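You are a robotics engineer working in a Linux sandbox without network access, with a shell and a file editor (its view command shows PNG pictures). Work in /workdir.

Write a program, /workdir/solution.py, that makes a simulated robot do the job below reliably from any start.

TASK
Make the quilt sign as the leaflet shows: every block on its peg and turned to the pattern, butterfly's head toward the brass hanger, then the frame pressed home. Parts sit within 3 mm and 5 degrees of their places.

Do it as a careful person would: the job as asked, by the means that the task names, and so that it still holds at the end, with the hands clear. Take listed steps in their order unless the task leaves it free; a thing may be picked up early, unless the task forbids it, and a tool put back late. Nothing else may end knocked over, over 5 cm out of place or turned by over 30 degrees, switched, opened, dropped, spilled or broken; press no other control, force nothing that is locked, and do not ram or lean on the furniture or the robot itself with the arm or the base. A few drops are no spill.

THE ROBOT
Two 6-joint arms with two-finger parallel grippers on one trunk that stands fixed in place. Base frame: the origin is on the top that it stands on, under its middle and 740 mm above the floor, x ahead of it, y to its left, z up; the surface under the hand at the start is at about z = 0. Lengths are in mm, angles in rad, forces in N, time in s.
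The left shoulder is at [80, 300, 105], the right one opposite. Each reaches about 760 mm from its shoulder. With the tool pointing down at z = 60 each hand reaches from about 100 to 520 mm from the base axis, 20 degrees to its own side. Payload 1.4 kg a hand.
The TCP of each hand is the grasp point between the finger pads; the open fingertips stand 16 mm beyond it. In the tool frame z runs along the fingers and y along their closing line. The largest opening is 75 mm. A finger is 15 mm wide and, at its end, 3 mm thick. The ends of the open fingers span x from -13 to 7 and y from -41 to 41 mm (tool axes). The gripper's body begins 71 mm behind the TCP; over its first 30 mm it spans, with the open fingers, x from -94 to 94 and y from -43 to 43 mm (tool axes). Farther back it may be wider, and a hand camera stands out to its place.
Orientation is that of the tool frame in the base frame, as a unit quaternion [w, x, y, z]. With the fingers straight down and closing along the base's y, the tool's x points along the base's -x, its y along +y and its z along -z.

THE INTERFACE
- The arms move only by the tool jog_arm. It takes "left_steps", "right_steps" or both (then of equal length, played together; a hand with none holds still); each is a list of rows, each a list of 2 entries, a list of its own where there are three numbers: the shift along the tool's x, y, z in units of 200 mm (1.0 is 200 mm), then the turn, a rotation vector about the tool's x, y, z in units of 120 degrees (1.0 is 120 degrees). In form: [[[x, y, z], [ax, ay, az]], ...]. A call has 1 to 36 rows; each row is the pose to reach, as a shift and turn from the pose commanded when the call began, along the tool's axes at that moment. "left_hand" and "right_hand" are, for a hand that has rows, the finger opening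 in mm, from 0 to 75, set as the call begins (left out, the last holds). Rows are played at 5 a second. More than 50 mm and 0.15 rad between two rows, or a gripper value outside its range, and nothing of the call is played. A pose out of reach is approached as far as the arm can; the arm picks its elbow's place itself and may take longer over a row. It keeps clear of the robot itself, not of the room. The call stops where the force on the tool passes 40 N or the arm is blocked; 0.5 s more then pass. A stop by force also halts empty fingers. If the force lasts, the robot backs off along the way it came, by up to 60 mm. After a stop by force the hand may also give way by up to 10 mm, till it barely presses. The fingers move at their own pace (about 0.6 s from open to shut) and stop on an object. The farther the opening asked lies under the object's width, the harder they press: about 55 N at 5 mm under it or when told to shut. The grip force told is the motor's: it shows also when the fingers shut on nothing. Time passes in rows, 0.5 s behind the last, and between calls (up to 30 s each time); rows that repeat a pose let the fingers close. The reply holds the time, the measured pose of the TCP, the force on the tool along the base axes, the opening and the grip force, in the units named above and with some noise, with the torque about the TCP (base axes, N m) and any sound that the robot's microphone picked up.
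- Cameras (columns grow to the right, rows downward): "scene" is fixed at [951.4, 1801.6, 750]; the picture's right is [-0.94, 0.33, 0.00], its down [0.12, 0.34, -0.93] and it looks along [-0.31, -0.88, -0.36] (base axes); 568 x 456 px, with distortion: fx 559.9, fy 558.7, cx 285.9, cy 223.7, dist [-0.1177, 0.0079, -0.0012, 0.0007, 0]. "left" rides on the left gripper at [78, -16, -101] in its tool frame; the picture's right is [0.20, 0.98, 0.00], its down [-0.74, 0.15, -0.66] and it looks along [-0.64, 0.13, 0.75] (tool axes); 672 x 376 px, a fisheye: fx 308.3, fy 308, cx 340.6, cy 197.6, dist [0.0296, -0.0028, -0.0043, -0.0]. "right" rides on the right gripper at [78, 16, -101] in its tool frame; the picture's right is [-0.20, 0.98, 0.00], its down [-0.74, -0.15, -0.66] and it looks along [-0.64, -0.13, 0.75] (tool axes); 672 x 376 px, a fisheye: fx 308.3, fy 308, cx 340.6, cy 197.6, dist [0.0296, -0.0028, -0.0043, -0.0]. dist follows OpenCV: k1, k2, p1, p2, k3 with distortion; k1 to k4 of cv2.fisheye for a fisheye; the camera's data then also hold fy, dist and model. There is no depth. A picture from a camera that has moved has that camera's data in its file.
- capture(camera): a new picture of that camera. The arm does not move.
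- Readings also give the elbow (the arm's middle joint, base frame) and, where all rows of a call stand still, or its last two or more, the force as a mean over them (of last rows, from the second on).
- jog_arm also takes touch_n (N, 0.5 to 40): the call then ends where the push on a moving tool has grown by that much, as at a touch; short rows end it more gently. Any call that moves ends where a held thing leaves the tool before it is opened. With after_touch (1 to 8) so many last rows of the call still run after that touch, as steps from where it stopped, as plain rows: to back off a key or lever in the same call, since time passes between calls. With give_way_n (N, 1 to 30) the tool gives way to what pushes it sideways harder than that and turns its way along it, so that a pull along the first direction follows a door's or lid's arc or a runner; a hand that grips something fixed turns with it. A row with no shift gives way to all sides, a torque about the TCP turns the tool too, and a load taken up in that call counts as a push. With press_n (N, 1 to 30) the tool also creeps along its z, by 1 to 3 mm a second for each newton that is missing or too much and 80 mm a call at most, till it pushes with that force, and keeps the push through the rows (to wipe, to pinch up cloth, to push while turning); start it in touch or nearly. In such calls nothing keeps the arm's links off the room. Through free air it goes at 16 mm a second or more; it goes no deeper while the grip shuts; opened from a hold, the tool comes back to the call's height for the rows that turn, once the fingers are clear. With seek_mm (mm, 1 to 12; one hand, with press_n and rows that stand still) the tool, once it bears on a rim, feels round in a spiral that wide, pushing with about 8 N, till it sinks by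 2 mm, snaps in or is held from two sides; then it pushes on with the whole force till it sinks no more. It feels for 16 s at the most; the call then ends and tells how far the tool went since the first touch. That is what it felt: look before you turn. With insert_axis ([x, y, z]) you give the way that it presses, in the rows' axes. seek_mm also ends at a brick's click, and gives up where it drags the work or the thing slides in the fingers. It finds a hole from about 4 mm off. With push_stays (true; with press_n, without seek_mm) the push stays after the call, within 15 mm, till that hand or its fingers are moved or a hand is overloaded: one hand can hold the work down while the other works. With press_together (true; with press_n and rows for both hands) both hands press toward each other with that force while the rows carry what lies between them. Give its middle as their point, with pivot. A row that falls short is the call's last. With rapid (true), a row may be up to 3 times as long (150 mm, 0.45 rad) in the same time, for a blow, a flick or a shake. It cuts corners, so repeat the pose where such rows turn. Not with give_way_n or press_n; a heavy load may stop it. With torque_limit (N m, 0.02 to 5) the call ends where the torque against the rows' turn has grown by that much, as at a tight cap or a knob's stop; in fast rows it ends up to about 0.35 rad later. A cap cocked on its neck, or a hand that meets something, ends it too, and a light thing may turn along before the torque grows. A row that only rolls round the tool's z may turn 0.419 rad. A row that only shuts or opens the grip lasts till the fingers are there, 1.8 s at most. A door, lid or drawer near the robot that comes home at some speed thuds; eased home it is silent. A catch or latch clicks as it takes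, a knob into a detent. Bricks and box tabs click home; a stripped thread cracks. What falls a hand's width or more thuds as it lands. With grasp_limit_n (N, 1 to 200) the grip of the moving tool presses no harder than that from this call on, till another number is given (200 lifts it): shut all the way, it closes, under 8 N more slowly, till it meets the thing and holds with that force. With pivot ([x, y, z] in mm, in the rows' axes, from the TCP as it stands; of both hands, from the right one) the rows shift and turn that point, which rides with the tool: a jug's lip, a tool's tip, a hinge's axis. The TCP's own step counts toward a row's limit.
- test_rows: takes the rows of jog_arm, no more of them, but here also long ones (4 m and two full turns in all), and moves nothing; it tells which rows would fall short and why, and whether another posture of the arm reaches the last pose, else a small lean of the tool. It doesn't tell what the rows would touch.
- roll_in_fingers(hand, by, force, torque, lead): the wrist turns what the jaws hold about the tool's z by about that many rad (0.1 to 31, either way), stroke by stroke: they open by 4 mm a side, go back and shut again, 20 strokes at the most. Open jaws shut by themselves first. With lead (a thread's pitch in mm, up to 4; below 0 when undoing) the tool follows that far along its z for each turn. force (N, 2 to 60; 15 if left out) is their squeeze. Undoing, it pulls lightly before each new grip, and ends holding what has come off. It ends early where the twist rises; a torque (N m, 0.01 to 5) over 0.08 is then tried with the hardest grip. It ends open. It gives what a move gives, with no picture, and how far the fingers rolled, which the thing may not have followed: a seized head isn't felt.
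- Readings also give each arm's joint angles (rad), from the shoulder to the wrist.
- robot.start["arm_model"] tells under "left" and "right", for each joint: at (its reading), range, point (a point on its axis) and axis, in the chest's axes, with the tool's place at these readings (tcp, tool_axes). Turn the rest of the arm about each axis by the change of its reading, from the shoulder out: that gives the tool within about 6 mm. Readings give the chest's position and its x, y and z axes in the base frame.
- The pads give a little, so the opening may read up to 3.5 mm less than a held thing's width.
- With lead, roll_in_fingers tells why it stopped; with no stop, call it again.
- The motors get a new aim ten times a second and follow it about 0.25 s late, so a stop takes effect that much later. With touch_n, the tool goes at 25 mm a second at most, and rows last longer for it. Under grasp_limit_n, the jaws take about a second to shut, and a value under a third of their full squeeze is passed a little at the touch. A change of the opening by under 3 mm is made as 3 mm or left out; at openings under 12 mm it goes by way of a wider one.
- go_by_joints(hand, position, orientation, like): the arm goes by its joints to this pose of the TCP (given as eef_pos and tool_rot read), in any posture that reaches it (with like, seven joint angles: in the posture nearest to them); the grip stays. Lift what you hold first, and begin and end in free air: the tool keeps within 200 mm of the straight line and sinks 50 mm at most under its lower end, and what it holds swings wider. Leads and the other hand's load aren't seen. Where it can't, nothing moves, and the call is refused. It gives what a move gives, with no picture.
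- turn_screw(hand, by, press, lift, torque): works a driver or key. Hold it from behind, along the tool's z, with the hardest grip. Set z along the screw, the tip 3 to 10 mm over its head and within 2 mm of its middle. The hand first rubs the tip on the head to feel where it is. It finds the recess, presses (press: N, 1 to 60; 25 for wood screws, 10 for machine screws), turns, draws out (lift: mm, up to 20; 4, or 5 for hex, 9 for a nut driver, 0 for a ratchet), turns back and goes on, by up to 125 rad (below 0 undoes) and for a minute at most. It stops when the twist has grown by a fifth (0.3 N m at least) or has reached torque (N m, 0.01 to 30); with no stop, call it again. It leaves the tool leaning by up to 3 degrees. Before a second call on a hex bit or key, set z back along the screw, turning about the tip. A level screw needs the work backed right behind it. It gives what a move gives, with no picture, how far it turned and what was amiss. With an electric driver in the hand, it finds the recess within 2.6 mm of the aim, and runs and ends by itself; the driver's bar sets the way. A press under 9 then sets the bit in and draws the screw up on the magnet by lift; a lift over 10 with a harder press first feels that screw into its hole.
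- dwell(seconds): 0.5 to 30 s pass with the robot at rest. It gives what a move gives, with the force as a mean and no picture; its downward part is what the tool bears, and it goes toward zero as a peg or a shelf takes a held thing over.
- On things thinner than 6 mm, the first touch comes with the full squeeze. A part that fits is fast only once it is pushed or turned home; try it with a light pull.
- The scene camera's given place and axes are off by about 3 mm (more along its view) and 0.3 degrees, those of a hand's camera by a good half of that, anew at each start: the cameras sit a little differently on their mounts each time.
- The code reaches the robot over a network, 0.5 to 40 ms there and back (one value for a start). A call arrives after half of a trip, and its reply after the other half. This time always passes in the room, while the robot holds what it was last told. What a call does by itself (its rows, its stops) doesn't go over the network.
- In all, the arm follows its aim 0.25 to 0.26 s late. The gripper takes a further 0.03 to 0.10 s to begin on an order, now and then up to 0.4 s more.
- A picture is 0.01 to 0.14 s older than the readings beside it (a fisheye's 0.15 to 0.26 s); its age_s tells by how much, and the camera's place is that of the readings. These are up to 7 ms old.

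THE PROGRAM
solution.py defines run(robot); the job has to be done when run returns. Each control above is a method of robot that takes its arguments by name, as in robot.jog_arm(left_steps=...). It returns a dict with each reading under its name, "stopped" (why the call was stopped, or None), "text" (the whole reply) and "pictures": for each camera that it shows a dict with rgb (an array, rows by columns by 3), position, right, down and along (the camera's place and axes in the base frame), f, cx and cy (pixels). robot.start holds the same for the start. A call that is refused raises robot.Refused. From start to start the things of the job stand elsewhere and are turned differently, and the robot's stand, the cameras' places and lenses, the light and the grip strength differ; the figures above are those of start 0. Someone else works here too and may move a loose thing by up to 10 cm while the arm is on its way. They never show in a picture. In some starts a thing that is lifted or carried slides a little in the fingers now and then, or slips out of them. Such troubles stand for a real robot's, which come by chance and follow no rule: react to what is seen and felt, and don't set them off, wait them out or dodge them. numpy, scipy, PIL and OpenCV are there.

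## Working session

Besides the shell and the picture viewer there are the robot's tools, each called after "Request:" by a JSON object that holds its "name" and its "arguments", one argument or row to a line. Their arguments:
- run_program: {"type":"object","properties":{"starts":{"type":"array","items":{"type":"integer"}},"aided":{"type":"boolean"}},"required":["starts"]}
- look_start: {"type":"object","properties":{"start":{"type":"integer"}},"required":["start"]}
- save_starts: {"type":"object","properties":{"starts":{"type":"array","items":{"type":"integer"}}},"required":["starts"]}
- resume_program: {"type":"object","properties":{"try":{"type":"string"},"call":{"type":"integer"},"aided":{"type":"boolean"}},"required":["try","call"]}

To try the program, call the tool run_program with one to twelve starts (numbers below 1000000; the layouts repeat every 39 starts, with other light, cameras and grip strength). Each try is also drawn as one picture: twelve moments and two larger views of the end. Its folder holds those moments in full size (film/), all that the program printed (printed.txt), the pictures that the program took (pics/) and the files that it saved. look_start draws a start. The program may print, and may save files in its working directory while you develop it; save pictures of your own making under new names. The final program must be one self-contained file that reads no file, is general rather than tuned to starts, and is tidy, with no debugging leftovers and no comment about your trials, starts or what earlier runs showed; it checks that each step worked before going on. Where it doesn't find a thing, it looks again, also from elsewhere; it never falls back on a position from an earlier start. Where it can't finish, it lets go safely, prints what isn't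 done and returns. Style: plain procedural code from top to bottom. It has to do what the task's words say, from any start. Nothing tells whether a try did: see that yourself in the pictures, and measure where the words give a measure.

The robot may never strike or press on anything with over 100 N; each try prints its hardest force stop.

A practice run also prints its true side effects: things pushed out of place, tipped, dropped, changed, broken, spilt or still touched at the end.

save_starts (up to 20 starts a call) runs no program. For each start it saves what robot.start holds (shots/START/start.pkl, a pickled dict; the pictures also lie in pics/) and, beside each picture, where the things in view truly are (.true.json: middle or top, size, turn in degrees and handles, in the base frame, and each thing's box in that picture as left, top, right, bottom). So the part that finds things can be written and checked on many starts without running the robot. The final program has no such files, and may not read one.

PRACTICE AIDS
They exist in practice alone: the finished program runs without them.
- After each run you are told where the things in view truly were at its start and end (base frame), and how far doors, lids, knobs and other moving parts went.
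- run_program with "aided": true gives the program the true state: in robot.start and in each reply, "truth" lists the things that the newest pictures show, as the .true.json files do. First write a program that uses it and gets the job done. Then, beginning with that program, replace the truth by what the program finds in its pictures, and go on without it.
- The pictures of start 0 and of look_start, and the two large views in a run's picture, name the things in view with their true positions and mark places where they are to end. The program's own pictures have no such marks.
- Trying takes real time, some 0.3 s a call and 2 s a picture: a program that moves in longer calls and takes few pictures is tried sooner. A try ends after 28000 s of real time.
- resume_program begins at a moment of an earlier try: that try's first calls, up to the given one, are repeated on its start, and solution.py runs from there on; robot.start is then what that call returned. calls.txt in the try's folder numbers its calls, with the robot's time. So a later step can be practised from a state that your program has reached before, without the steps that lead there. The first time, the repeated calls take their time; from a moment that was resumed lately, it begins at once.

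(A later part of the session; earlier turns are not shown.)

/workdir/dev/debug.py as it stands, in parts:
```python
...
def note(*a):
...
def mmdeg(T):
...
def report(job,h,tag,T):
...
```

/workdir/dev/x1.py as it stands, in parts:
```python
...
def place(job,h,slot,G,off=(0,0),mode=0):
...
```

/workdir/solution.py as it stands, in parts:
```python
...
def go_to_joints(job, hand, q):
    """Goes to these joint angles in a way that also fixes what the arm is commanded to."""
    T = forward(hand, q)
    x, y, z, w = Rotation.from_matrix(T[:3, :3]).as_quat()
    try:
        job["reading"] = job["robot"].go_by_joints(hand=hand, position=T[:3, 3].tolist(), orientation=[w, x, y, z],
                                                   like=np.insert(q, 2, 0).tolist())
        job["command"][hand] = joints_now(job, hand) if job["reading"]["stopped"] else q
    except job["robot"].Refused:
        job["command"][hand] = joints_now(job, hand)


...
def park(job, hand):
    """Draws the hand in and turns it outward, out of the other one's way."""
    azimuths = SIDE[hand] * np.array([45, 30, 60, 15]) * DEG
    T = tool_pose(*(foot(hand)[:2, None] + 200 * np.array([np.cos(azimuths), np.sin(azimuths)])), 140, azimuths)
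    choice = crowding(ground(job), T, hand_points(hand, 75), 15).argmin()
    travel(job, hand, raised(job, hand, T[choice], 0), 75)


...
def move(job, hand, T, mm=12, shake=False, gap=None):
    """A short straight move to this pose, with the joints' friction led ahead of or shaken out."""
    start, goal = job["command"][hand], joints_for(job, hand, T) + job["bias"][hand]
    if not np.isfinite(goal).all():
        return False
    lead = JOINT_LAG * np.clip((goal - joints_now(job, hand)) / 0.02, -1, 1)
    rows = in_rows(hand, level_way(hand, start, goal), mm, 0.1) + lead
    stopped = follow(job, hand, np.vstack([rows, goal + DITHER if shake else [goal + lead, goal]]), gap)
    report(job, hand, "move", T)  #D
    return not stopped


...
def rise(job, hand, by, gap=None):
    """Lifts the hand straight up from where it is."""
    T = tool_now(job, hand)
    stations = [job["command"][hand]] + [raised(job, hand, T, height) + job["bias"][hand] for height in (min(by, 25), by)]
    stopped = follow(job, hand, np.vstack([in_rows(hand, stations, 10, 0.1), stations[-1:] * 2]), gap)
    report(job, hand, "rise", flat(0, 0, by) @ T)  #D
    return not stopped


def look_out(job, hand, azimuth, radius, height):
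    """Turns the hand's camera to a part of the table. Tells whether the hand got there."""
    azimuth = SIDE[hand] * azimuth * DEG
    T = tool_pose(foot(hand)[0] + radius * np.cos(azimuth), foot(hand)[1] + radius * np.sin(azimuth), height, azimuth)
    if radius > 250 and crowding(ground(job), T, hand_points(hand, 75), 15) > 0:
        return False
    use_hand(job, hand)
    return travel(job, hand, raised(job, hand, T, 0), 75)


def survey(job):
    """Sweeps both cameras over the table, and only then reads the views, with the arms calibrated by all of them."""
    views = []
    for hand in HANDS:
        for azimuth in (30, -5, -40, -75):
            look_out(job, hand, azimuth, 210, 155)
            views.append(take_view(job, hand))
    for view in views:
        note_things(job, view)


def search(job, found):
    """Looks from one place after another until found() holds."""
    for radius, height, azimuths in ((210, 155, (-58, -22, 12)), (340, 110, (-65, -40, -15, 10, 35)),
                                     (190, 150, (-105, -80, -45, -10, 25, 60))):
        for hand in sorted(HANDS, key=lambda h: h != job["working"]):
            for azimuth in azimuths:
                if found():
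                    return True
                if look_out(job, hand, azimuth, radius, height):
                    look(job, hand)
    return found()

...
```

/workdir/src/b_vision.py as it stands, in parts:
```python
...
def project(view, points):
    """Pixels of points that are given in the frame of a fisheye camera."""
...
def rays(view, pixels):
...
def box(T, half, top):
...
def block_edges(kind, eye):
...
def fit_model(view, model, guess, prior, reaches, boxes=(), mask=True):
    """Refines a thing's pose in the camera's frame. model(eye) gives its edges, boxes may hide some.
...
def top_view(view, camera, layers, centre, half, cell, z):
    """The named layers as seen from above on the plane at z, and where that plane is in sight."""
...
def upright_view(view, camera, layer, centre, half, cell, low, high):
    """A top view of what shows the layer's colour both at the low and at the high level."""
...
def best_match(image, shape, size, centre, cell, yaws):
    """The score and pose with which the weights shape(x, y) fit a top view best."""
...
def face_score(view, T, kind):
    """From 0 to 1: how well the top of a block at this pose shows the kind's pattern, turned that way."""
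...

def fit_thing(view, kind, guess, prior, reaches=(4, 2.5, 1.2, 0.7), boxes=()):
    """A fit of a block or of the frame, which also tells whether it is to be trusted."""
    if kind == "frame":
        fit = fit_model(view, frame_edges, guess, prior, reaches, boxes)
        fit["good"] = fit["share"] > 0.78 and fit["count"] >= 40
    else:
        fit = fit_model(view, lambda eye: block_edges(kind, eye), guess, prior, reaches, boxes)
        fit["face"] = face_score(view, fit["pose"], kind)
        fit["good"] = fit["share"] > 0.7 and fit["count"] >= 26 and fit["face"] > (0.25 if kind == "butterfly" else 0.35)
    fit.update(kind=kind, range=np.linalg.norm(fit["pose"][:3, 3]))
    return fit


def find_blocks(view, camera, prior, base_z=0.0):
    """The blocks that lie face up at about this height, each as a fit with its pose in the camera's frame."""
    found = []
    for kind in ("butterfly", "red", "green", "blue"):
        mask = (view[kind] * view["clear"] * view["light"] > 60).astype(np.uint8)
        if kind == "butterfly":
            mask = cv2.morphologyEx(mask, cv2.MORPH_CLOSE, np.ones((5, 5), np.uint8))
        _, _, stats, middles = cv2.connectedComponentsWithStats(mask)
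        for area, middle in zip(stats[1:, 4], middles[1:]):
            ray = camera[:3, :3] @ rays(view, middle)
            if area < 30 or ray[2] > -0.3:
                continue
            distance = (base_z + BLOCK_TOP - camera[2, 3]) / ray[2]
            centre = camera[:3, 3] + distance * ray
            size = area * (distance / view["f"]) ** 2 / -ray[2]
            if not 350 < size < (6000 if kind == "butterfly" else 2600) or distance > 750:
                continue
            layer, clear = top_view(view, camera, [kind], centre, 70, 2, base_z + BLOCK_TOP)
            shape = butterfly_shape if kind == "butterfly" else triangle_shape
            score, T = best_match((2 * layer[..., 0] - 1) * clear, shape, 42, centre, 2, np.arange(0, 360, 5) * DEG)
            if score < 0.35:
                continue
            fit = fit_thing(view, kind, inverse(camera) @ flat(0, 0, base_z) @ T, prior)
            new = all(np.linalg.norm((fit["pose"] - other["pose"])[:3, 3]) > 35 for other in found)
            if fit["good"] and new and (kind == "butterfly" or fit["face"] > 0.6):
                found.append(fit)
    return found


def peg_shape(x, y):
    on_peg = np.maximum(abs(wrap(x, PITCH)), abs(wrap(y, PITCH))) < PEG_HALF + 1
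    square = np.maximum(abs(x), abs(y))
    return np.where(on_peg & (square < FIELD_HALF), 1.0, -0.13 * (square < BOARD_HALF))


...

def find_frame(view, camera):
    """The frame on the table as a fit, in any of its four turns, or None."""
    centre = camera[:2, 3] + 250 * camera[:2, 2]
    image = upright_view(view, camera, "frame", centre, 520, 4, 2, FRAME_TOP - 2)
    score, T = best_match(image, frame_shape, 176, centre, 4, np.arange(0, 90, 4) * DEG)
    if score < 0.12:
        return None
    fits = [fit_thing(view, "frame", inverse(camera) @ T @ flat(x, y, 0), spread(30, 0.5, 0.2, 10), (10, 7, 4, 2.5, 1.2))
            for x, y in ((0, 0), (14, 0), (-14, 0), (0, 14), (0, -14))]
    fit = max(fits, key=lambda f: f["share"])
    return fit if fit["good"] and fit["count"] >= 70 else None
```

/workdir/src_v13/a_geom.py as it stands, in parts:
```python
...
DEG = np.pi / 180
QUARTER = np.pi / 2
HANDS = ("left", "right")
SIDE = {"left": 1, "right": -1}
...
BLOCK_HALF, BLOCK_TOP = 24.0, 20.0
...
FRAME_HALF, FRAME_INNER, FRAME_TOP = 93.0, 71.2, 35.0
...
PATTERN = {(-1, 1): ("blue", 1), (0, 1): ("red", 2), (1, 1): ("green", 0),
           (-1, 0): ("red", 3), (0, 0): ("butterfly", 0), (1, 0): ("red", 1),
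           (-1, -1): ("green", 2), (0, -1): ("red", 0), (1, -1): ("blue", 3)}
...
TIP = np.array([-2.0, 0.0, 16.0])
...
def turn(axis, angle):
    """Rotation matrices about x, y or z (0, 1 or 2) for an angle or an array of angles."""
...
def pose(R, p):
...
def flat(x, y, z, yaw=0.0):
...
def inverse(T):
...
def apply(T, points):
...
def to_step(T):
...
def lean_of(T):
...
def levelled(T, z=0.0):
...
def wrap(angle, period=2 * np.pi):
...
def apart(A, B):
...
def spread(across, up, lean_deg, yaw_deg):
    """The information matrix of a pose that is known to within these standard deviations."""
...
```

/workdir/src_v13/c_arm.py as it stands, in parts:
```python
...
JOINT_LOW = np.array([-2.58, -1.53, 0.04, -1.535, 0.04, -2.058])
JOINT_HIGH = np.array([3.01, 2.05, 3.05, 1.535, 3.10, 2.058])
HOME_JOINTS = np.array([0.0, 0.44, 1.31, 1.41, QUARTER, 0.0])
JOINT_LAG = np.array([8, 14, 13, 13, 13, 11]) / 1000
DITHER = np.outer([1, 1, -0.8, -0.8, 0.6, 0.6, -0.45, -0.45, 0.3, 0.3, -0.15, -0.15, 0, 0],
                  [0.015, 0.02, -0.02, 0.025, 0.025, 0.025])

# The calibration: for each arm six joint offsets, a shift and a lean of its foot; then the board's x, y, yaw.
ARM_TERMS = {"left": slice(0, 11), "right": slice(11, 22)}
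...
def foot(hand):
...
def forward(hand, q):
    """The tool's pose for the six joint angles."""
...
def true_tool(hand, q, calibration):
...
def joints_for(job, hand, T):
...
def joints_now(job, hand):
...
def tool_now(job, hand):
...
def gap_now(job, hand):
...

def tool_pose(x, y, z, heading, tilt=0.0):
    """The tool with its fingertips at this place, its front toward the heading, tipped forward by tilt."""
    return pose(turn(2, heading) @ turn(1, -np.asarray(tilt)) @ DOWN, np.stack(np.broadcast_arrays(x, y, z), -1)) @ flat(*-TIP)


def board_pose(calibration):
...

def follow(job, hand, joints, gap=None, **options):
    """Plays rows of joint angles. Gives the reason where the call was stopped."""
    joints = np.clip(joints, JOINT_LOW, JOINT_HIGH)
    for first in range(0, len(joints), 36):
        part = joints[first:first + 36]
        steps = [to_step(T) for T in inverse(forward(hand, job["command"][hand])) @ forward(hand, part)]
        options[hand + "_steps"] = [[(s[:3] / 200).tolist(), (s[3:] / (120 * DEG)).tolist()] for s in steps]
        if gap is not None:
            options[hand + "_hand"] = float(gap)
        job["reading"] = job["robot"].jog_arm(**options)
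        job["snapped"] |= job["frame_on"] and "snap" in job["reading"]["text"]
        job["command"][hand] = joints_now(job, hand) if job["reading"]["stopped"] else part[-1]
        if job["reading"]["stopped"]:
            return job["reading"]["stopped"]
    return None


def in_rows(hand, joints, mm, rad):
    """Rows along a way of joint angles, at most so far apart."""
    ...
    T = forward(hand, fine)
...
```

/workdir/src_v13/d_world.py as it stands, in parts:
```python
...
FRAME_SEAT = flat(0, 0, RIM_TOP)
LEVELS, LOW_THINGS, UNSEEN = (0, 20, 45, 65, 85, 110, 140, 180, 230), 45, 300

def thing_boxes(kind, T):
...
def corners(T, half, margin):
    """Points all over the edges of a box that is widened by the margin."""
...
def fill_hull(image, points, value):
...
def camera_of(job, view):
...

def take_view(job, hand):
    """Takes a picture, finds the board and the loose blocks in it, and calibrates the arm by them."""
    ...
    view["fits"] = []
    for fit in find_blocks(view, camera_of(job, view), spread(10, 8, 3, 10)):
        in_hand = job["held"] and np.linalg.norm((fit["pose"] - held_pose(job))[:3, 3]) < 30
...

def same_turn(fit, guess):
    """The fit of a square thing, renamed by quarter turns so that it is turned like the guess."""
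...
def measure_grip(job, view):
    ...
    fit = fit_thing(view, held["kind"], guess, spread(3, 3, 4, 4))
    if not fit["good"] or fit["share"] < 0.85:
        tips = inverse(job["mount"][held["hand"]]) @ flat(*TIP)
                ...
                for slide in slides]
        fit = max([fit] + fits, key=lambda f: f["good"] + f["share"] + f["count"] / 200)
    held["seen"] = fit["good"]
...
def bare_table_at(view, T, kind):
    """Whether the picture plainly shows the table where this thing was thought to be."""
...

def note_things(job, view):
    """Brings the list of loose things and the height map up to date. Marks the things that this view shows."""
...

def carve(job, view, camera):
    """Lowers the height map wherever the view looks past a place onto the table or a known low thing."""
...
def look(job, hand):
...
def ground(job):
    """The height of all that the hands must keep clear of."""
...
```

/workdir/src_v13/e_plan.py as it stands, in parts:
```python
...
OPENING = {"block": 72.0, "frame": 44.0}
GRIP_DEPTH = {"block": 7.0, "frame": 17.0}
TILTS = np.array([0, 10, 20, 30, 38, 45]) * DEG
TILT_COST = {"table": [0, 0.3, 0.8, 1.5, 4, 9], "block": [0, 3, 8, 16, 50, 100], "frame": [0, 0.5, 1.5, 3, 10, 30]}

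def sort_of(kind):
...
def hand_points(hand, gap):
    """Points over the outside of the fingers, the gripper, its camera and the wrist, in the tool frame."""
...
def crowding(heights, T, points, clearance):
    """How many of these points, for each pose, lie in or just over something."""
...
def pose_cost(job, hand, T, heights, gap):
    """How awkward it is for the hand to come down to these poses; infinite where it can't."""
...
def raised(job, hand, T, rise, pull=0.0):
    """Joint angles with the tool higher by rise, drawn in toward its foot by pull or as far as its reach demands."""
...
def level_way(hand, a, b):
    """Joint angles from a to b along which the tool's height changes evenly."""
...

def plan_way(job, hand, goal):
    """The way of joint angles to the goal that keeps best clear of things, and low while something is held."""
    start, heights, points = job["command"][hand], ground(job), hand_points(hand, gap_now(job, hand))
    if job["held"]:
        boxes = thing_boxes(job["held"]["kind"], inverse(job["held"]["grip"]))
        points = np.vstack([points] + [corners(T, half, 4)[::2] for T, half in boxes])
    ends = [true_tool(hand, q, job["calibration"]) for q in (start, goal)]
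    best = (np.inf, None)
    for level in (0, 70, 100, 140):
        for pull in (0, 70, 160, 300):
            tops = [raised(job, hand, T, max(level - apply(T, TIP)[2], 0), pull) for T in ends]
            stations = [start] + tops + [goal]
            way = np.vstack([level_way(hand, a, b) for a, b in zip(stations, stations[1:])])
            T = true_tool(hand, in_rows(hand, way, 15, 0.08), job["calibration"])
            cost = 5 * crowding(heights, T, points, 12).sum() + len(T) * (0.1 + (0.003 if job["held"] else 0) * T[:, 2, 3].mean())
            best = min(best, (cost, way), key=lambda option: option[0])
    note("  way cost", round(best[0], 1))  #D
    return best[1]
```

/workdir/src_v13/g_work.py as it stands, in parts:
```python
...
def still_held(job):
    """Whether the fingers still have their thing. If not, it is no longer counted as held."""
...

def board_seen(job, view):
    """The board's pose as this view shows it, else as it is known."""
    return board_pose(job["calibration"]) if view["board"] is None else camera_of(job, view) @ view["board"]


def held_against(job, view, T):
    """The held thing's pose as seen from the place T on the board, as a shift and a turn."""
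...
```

```bash
cd /workdir && python3 - <<'E'
p='src/b_vision.py'; s=open(p).read()
old=s[s.index('def fit_thing('):s.index('def peg_shape(')]
new='''def fit_thing(view, kind, guess, prior, reaches=(4, 2.5, 1.2, 0.7), boxes=()):
    """A fit of a block or of the frame, which also tells whether it is to be trusted."""
    if kind == "frame":
        fit = fit_model(view, frame_edges, guess, prior, reaches, boxes)
        fit["good"] = fit["share"] > 0.6 and fit["count"] >= 45
    else:
        fit = fit_model(view, lambda eye: block_edges(kind, eye), guess, prior, reaches, boxes)
        fit["face"] = face_score(view, fit["pose"], kind) / (0.6 if kind == "butterfly" else 1)
        fit["good"] = fit["share"] > 0.7 and fit["count"] >= 26 and fit["face"] > 0.7
    fit.update(kind=kind, range=np.linalg.norm(fit["pose"][:3, 3]))
    return fit


def merit(fit):
    return fit["good"] + fit["share"] + fit["count"] / 300


def block_guesses(view, camera, kind, base_z):
    """Rough poses of the blocks of this kind that lie face up at about this height."""
    guesses = []
    mask = (view[kind] * view["clear"] * view["light"] > 60).astype(np.uint8)
    if kind == "butterfly":
        mask = cv2.morphologyEx(mask, cv2.MORPH_CLOSE, np.ones((5, 5), np.uint8))
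    _, _, stats, middles = cv2.connectedComponentsWithStats(mask)
    for area, middle in zip(stats[1:, 4], middles[1:]):
        ray = camera[:3, :3] @ rays(view, middle)
        if area < 30 or ray[2] > -0.3:
            continue
        distance = (base_z + BLOCK_TOP - camera[2, 3]) / ray[2]
        centre = camera[:3, 3] + distance * ray
        size = area * (distance / view["f"]) ** 2 / -ray[2]
        if 350 < size < (6000 if kind == "butterfly" else 2600) and distance < 750:
            layer, clear = top_view(view, camera, [kind], centre, 70, 2, base_z + BLOCK_TOP)
            shape = butterfly_shape if kind == "butterfly" else triangle_shape
            score, T = best_match((2 * layer[..., 0] - 1) * clear, shape, 42, centre, 2, np.arange(0, 360, 5) * DEG)
            guesses += [flat(0, 0, base_z) @ T] if score > 0.35 else []
    return guesses


def find_blocks(view, camera):
    """The blocks that lie face up on the table, each as a fit with its pose in the camera's frame."""
    found = []
    for kind in ("butterfly", "red", "green", "blue"):
        for T in block_guesses(view, camera, kind, 0):
            fit = fit_thing(view, kind, inverse(camera) @ T, spread(10, 8, 3, 10))
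            if fit["good"] and all(np.linalg.norm((fit["pose"] - other["pose"])[:3, 3]) > 35 for other in found):
                found.append(fit)
    return found


'''
s=s.replace(old,new)
old=s[s.index('def find_frame('):]
new='''def frame_guesses(view, camera, base_z):
    """Rough poses, close together, of the frame if it lies at about this height."""
    centre = camera[:2, 3] + 250 * camera[:2, 2]
    image = upright_view(view, camera, "frame", centre, 520, 4, base_z + (20 if base_z else 2), base_z + FRAME_TOP - 2)
    score, T = best_match(image, frame_shape, 176, centre, 4, np.arange(0, 90, 4) * DEG)
    return [T @ flat(x, y, base_z) for x, y in ((0, 0), (14, 0), (-14, 0), (0, 14), (0, -14)) if score > 0.12]


def find_frame(view, camera):
    """The frame on the table as a fit, in any of its four turns, or None."""
    fits = [fit_thing(view, "frame", inverse(camera) @ T, spread(30, 0.5, 0.2, 10), (10, 7, 4, 2.5, 1.2))
            for T in frame_guesses(view, camera, 0)]
    return max((f for f in fits if f["share"] > 0.78 and f["count"] >= 70), key=merit, default=None)


def fit_askew(view, kind, guess, boxes):
    """Fits of a thing that may lie on something and lean any way."""
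    top, lean = (flat(0, 0, FRAME_TOP), 9 * DEG) if kind == "frame" else (flat(0, 0, BLOCK_TOP), 22 * DEG)
    leans = [np.eye(3)] + [turn(axis, angle) for axis in (0, 1) for angle in (lean, -lean)]
    return [fit_thing(view, kind, guess @ top @ pose(R, np.zeros(3)) @ inverse(top), spread(12, 15, 15, 10),
                      (9, 6, 4, 2.5, 1.2, 0.7), boxes) for R in leans]
'''
s=s.replace(old,new)
open(p,'w').write(s)

p='src/c_arm.py'; s=open(p).read()
old=s[s.index('def follow('):s.index('def in_rows(')]
new='''def follow(job, hand, joints, gap=None):
    """Plays rows of joint angles. Tells whether they ran to their end."""
    joints = np.clip(joints, JOINT_LOW, JOINT_HIGH)
    for first in range(0, len(joints), 36):
        part = joints[first:first + 36]
        steps = [to_step(T) for T in inverse(forward(hand, job["command"][hand])) @ forward(hand, part)]
        orders = {hand + "_steps": [[(s[:3] / 200).tolist(), (s[3:] / (120 * DEG)).tolist()] for s in steps]}
        if gap is not None:
            orders[hand + "_hand"] = float(gap)
        try:
            job["reading"] = job["robot"].jog_arm(**orders)
        except job["robot"].Refused:
            note("REFUSED")  #D
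            return False
        job["snapped"] |= "snap" in job["reading"]["text"]
        job["command"][hand] = joints_now(job, hand) if job["reading"]["stopped"] else part[-1]
        if job["reading"]["stopped"]:
            return False
    return True


'''
s=s.replace(old,new)
s=s.replace('''JOINT_LAG = np.array([8, 14, 13, 13, 13, 11]) / 1000
''','''JOINT_LAG = np.array([8, 14, 13, 13, 13, 11]) / 1000
JOINT_SAG = np.array([0, 1.5, 3.5, -1.5, 0, 0]) / 1000
''')
s=s.replace('''def tool_pose(''','''def force_now(job, hand):
    return np.array(job["reading"][hand + "_ft_force"])


def tips_miss(job, hand, T):
    """How far the fingertips are from where this pose of the tool has them: across, and up or down."""
    miss = apply(tool_now(job, hand), TIP) - apply(T, TIP)
    return np.array([np.hypot(*miss[:2]), abs(miss[2])])


def tool_pose(''')
open(p,'w').write(s)

p='src/d_world.py'; s=open(p).read()
s=s.replace('find_blocks(view, camera_of(job, view), spread(10, 8, 3, 10))','find_blocks(view, camera_of(job, view))')
s=s.replace('fit = max([fit] + fits, key=lambda f: f["good"] + f["share"] + f["count"] / 200)','fit = max([fit] + fits, key=merit)')
s=s.replace('if not fit["good"] or fit["share"] < 0.85:','if not fit["good"] or fit["share"] < 0.8:')
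old=s[s.index('def note_things('):s.index('def carve(')]
new='''def find_missing(job, view, camera):
    """A fit of the thing that left the fingers and may have come to lie on the sign or askew, or None."""
    kind, last = job["missing"]["kind"], job["missing"]["pose"]
    seated = [inverse(camera) @ board_seen(job, view) @ T for T in job["placed"].values()]
    known = seated + [inverse(camera) @ t["measured"] for t in job["loose"] if t["kind"] == kind]
    unexplained = dict(view, clear=view["clear"].copy())
    if kind == "frame":
        guesses = [T for z in (15, 35) for T in frame_guesses(view, camera, z)[:1]]
    else:
        for T, slot in zip(seated, job["placed"]):
            if PATTERN[slot][0] == kind:
                paint = np.array([[1, 1, 0], [-1, 1, 0], [1, -1, 0]]) * BLOCK_HALF + [0, 0, BLOCK_TOP]
                fill_hull(unexplained["clear"], project(view, apply(T, paint)), 0)
        guesses = [T for z in (10, 33) for T in block_guesses(unexplained, camera, kind, z)]
    boxes = [box(T, BLOCK_HALF - 2, BLOCK_TOP - 2) for T in seated]
    fits = [fit for T in [last] + guesses if apart(T, last) < 200 for fit in fit_askew(view, kind, inverse(camera) @ T, boxes)]
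    fits = [f for f in fits if f["good"] and f["share"] > 0.72 and f["range"] < 350
            and all(np.linalg.norm((f["pose"] - T)[:3, 3]) > 12 for T in known if kind != "frame")]
    note("  MISSING", kind, len(guesses), [(round(f["share"], 2), f["count"], mmdeg(camera @ f["pose"])) for f in sorted(fits, key=merit)[-2:]])  #D
    return max(fits, key=merit, default=None)


def note_things(job, view):
    """Brings the list of loose things and the height map up to date. Marks the things that this view shows."""
    camera = camera_of(job, view)
    fits = list(view["fits"])
    if not job["frame_on"] and not (job["held"] and job["held"]["kind"] == "frame"):
        fits += filter(None, [find_frame(view, camera)])
    for thing in job["loose"]:
        thing["seen"] = False
    for fit in fits:
        T, near = camera @ fit["pose"], 35 + 0.05 * fit["range"] if fit["kind"] != "frame" else np.inf
        matches = [t for t in job["loose"] if t["kind"] == fit["kind"] and apart(t["pose"], T) < near]
        thing = min(matches, key=lambda t: apart(t["pose"], T), default=None) or add_thing(job, fit["kind"], T)
        record(thing, camera, same_turn(fit, inverse(camera) @ thing["pose"]) if fit["kind"] == "frame" else fit)
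    for thing in [t for t in job["loose"] if not t["seen"]]:
        guess = inverse(camera) @ thing["pose"]
        if np.linalg.norm(guess[:3, 3]) < 330:
            prior = spread(8, 5, 6, 4) if thing["askew"] else spread(8, 1, 0.5, 4)
            fit = fit_thing(view, thing["kind"], guess, prior, (8, 5, 2.5, 1.2, 0.7), view["hiding"])
            if fit["good"]:
                record(thing, camera, fit, thing["askew"])
        if not thing["seen"] and bare_table_at(view, guess, thing["kind"]):
            forget(job, thing)
    fit = find_missing(job, view, camera) if job["missing"] else None
    if fit:
        record(add_thing(job, fit["kind"], camera @ fit["pose"]), camera, fit, True)
    carve(job, view, camera)


def add_thing(job, kind, T):
    """Enters a loose thing, which may be the one that was missing."""
    thing = {"kind": kind, "pose": T, "range": np.inf, "moves": 0}
    if job["missing"] and job["missing"]["kind"] == kind and apart(job["missing"]["pose"], T) < 200:
        thing["moves"], job["missing"] = job["missing"]["moves"], None
    job["loose"].append(thing)
    return thing


def record(thing, camera, fit, may_lean=False):
    T = camera @ fit["pose"]
    askew = may_lean and (T[2, 3] > 6 or lean_of(T) > (2.5 if thing["kind"] == "frame" else 7) * DEG)
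    if fit["range"] < max(thing["range"], 260) or apart(T, thing["pose"]) > 12 + 0.04 * fit["range"]:
        thing.update(pose=T if askew else levelled(T), range=fit["range"])
    thing.update(seen=True, askew=askew, measured=T if askew else levelled(T, T[2, 3]))


def forget(job, thing):
    job["loose"] = [t for t in job["loose"] if t is not thing]


def mark_missing(job, kind, T, moves=0):
    job["missing"] = {"kind": kind, "pose": T, "moves": moves}


'''
s=s.replace(old,new)
s=s.replace('''def take_view(''','''def board_seen(job, view):
    """The board's pose as this view shows it, else as it is known."""
    return board_pose(job["calibration"]) if view["board"] is None else camera_of(job, view) @ view["board"]


def take_view(''')
s=s.replace('''LEVELS, LOW_THINGS, UNSEEN = (0, 20, 45, 65, 85, 110, 140, 180, 230), 45, 300''','''LEVELS, LOW_THINGS, UNSEEN = (0, 20, 45, 65, 85, 110, 140, 180, 230), 45, 300''')
open(p,'w').write(s)

p='src/e_plan.py'; s=open(p).read()
old=s[s.index('def plan_way('):]
new='''def plan_way(job, hand, goal):
    """The way of joint angles to the goal that keeps best clear of things, and low while something is held."""
    start, points = job["command"][hand], hand_points(hand, gap_now(job, hand))
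    heights, clearance = np.maximum(ground(job), BLOCK_TOP), 12 + 10 * min(job["knocks"], 3)
    if job["held"]:
        sagging = flat(0, 0, -DROOP[sort_of(job["held"]["kind"])])
        boxes = thing_boxes(job["held"]["kind"], inverse(job["held"]["grip"]) @ sagging)
        points = np.vstack([points] + [corners(T, half, 4)[::2] for T, half in boxes])
    ends = [true_tool(hand, q, job["calibration"]) for q in (start, goal)]
    best = (np.inf, None)
    for level in (0, 60, 80, 100, 140):
        for pull in (0, 70, 160, 300):
            tops = [raised(job, hand, T, max(level - apply(T, TIP)[2], 0), pull) for T in ends]
            stations = [start] + tops + [goal]
            way = np.vstack([level_way(hand, a, b) for a, b in zip(stations, stations[1:])])
            T = true_tool(hand, in_rows(hand, way, 15, 0.08), job["calibration"])
            cost = 5 * crowding(heights, T, points, clearance).sum() + len(T) * (0.1 + (0.003 if job["held"] else 0) * T[:, 2, 3].mean())
            best = min(best, (cost, way), key=lambda option: option[0])
    note("  way cost", round(best[0], 1))  #D
    return best[1]
'''
s=s.replace(old,new)
s=s.replace('''GRIP_DEPTH = {"block": 7.0, "frame": 17.0}
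''','''GRIP_DEPTH = {"block": 7.0, "frame": 17.0}
DROOP = {"block": 6.0, "frame": 22.0}
''')
open(p,'w').write(s)
E
cat > src/f_move.py <<'E'

# ---------------------------------------------------------------- moving a hand

def go_to_joints(job, hand, q):
    """Goes to these joint angles in a way that also fixes what the arm is commanded to."""
    T = forward(hand, q)
    x, y, z, w = Rotation.from_matrix(T[:3, :3]).as_quat()
    try:
        job["reading"] = job["robot"].go_by_joints(hand=hand, position=T[:3, 3].tolist(), orientation=[w, x, y, z],
                                                   like=np.insert(q, 2, 0).tolist())
        job["command"][hand] = joints_now(job, hand) if job["reading"]["stopped"] else q
    except job["robot"].Refused:
        job["command"][hand] = joints_now(job, hand)


def travel(job, hand, goal, gap=None):
    """Takes the hand through free air to these joint angles, and back where it catches. Tells whether it got there."""
    start, way = job["command"][hand], plan_way(job, hand, goal)
    rows = in_rows(hand, way, 22, 0.1) if job["held"] else in_rows(hand, way, 38, 0.135)
    job["bias"][hand] = -JOINT_SAG
    arrived = follow(job, hand, np.vstack([rows, [goal] * 2]), gap)
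    report(job, hand, "travel", true_tool(hand, goal, job["calibration"]))  #D
    if arrived and abs(joints_now(job, hand) - goal).max() > 0.07:
        if np.linalg.norm(force_now(job, hand)) < 13:
            note("RESYNC")  #D
            go_to_joints(job, hand, goal)
        else:
            note("CAUGHT")  #D
            follow(job, hand, np.vstack([rows[::-1], [start] * 2]))
            arrived = False
    job["knocks"] += not arrived and (not job["held"] or still_held(job))
    return arrived


def park(job, hand):
    """Draws the hand in and turns it outward, out of the other one's way."""
    azimuths = SIDE[hand] * np.array([45, 30, 60, 15]) * DEG
    T = tool_pose(*(foot(hand)[:2, None] + 200 * np.array([np.cos(azimuths), np.sin(azimuths)])), 140, azimuths)
    choice = crowding(ground(job), T, hand_points(hand, 75), 15).argmin()
    return any(travel(job, hand, raised(job, hand, T[choice], 0), 75) for _ in range(3))


def use_hand(job, hand):
    if job["working"] not in (None, hand):
        park(job, job["working"])
    job["working"] = hand


def move(job, hand, T, mm=12, shake=False, gap=None):
    """A short straight move to this pose, with the joints' friction led ahead of or shaken out."""
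    start, goal = job["command"][hand], joints_for(job, hand, T) + job["bias"][hand]
    if not np.isfinite(goal).all():
        return False
    lead = JOINT_LAG * np.clip((goal - joints_now(job, hand)) / 0.02, -1, 1)
    rows = in_rows(hand, level_way(hand, start, goal), mm, 0.1) + lead
    stiffer = np.interp(goal[2], [0.8, 1.5], [1.6, 1.0])
    ending = goal + DITHER * [1, stiffer, stiffer, 1, 1, 1] if shake else [goal + lead, goal]
    moved = follow(job, hand, np.vstack([rows, ending]), gap)
    report(job, hand, "move", T)  #D
    return moved


def settle(job, hand, T, across, up):
    """Brings the fingertips to within these distances of the pose in free air, and learns how the joints sag there."""
    for _ in range(3):
        if not move(job, hand, T, shake=True):
            return False
        off = tips_miss(job, hand, T)
        if np.linalg.norm(off) > 25:
            return False
        miss = joints_now(job, hand) - joints_for(job, hand, T)
        job["bias"][hand] = np.clip(job["bias"][hand] - (0.8 if np.linalg.norm(off) > 6 else 0.4) * miss, -0.04, 0.04)
        if (off < [across, up]).all():
            break
    return True


def set_fingers(job, hand, gap):
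    follow(job, hand, [job["command"][hand]] * 4, gap)
    report(job, hand, "fingers", tool_now(job, hand))  #D


def rise(job, hand, by, gap=None):
    """Lifts the hand straight up from where it is."""
    T = tool_now(job, hand)
    stations = [job["command"][hand]] + [raised(job, hand, T, height) + job["bias"][hand] for height in (min(by, 25), by)]
    risen = follow(job, hand, np.vstack([in_rows(hand, stations, 10, 0.1), stations[-1:] * 2]), gap)
    report(job, hand, "rise", flat(0, 0, by) @ T)  #D
    return risen


# ---------------------------------------------------------------- looking round

def look_out(job, hand, azimuth, radius, height):
    """Turns the hand's camera to a part of the table. Tells whether the hand got there."""
    azimuth = SIDE[hand] * azimuth * DEG
    T = tool_pose(foot(hand)[0] + radius * np.cos(azimuth), foot(hand)[1] + radius * np.sin(azimuth), height, azimuth)
    if radius > 250 and crowding(ground(job), T, hand_points(hand, 75), 15) > 0:
        return False
    use_hand(job, hand)
    return travel(job, hand, raised(job, hand, T, 0), 75)


def looks_at(job, place, count):
    """Gives one view after another of this place, each from another side."""
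    headings, tilts, backs = (a.ravel() for a in np.meshgrid(np.arange(0, 360, 20) * DEG, TILTS[::2], (0, 60)))
    T = tool_pose(place[0] - backs * np.cos(headings), place[1] - backs * np.sin(headings), 105, headings, tilts)
    costs = np.array([pose_cost(job, hand, T, ground(job), 75) + 2 * (hand != job["working"]) for hand in HANDS])
    costs += 4 * tilts + backs / 30
    for _ in range(count):
        h, k = np.unravel_index(costs.argmin(), costs.shape)
        if costs[h, k] > 20:
            return
        costs += 6 * np.clip(1 - abs(wrap(headings - headings[k])) / QUARTER, 0, 1)
        use_hand(job, HANDS[h])
        travel(job, HANDS[h], raised(job, HANDS[h], T[k], 0), 75)
        yield look(job, HANDS[h])


def survey(job):
    """Sweeps both cameras over the table, and only then reads the views, with the arms calibrated by all of them."""
    views = []
    for hand in HANDS:
        for azimuth in (30, -5, -40, -75):
            look_out(job, hand, azimuth, 210, 155)
            views.append(take_view(job, hand))
    for view in views:
        note_things(job, view)


def search(job, found):
    """Looks from one place after another until found() holds."""
    for radius, height, azimuths in ((210, 155, (-58, -22, 12)), (340, 110, (-65, -40, -15, 10, 35)),
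                                     (190, 150, (-105, -80, -45, -10, 25, 60))):
        for hand in sorted(HANDS, key=lambda h: h != job["working"]):
            for azimuth in azimuths:
                if found():
                    return True
                note("SEARCH")  #D
                if look_out(job, hand, azimuth, radius, height):
                    look(job, hand)
    return found()


def find_things(job, kind):
    """The loose things of this kind, looked for where none is known. One that lies askew comes before all others."""
    of_kind = lambda: [t for t in job["loose"] if t["kind"] == kind]
    if job["missing"]:
        any(not job["missing"] for _ in looks_at(job, job["missing"]["pose"][:2, 3], 5))
        search(job, lambda: not job["missing"] or not job["missing"]["lost"])
        job["missing"] = None
    search(job, of_kind)
    return [t for t in of_kind() if t["askew"]] or of_kind()
E
```

```text
(no output)
```

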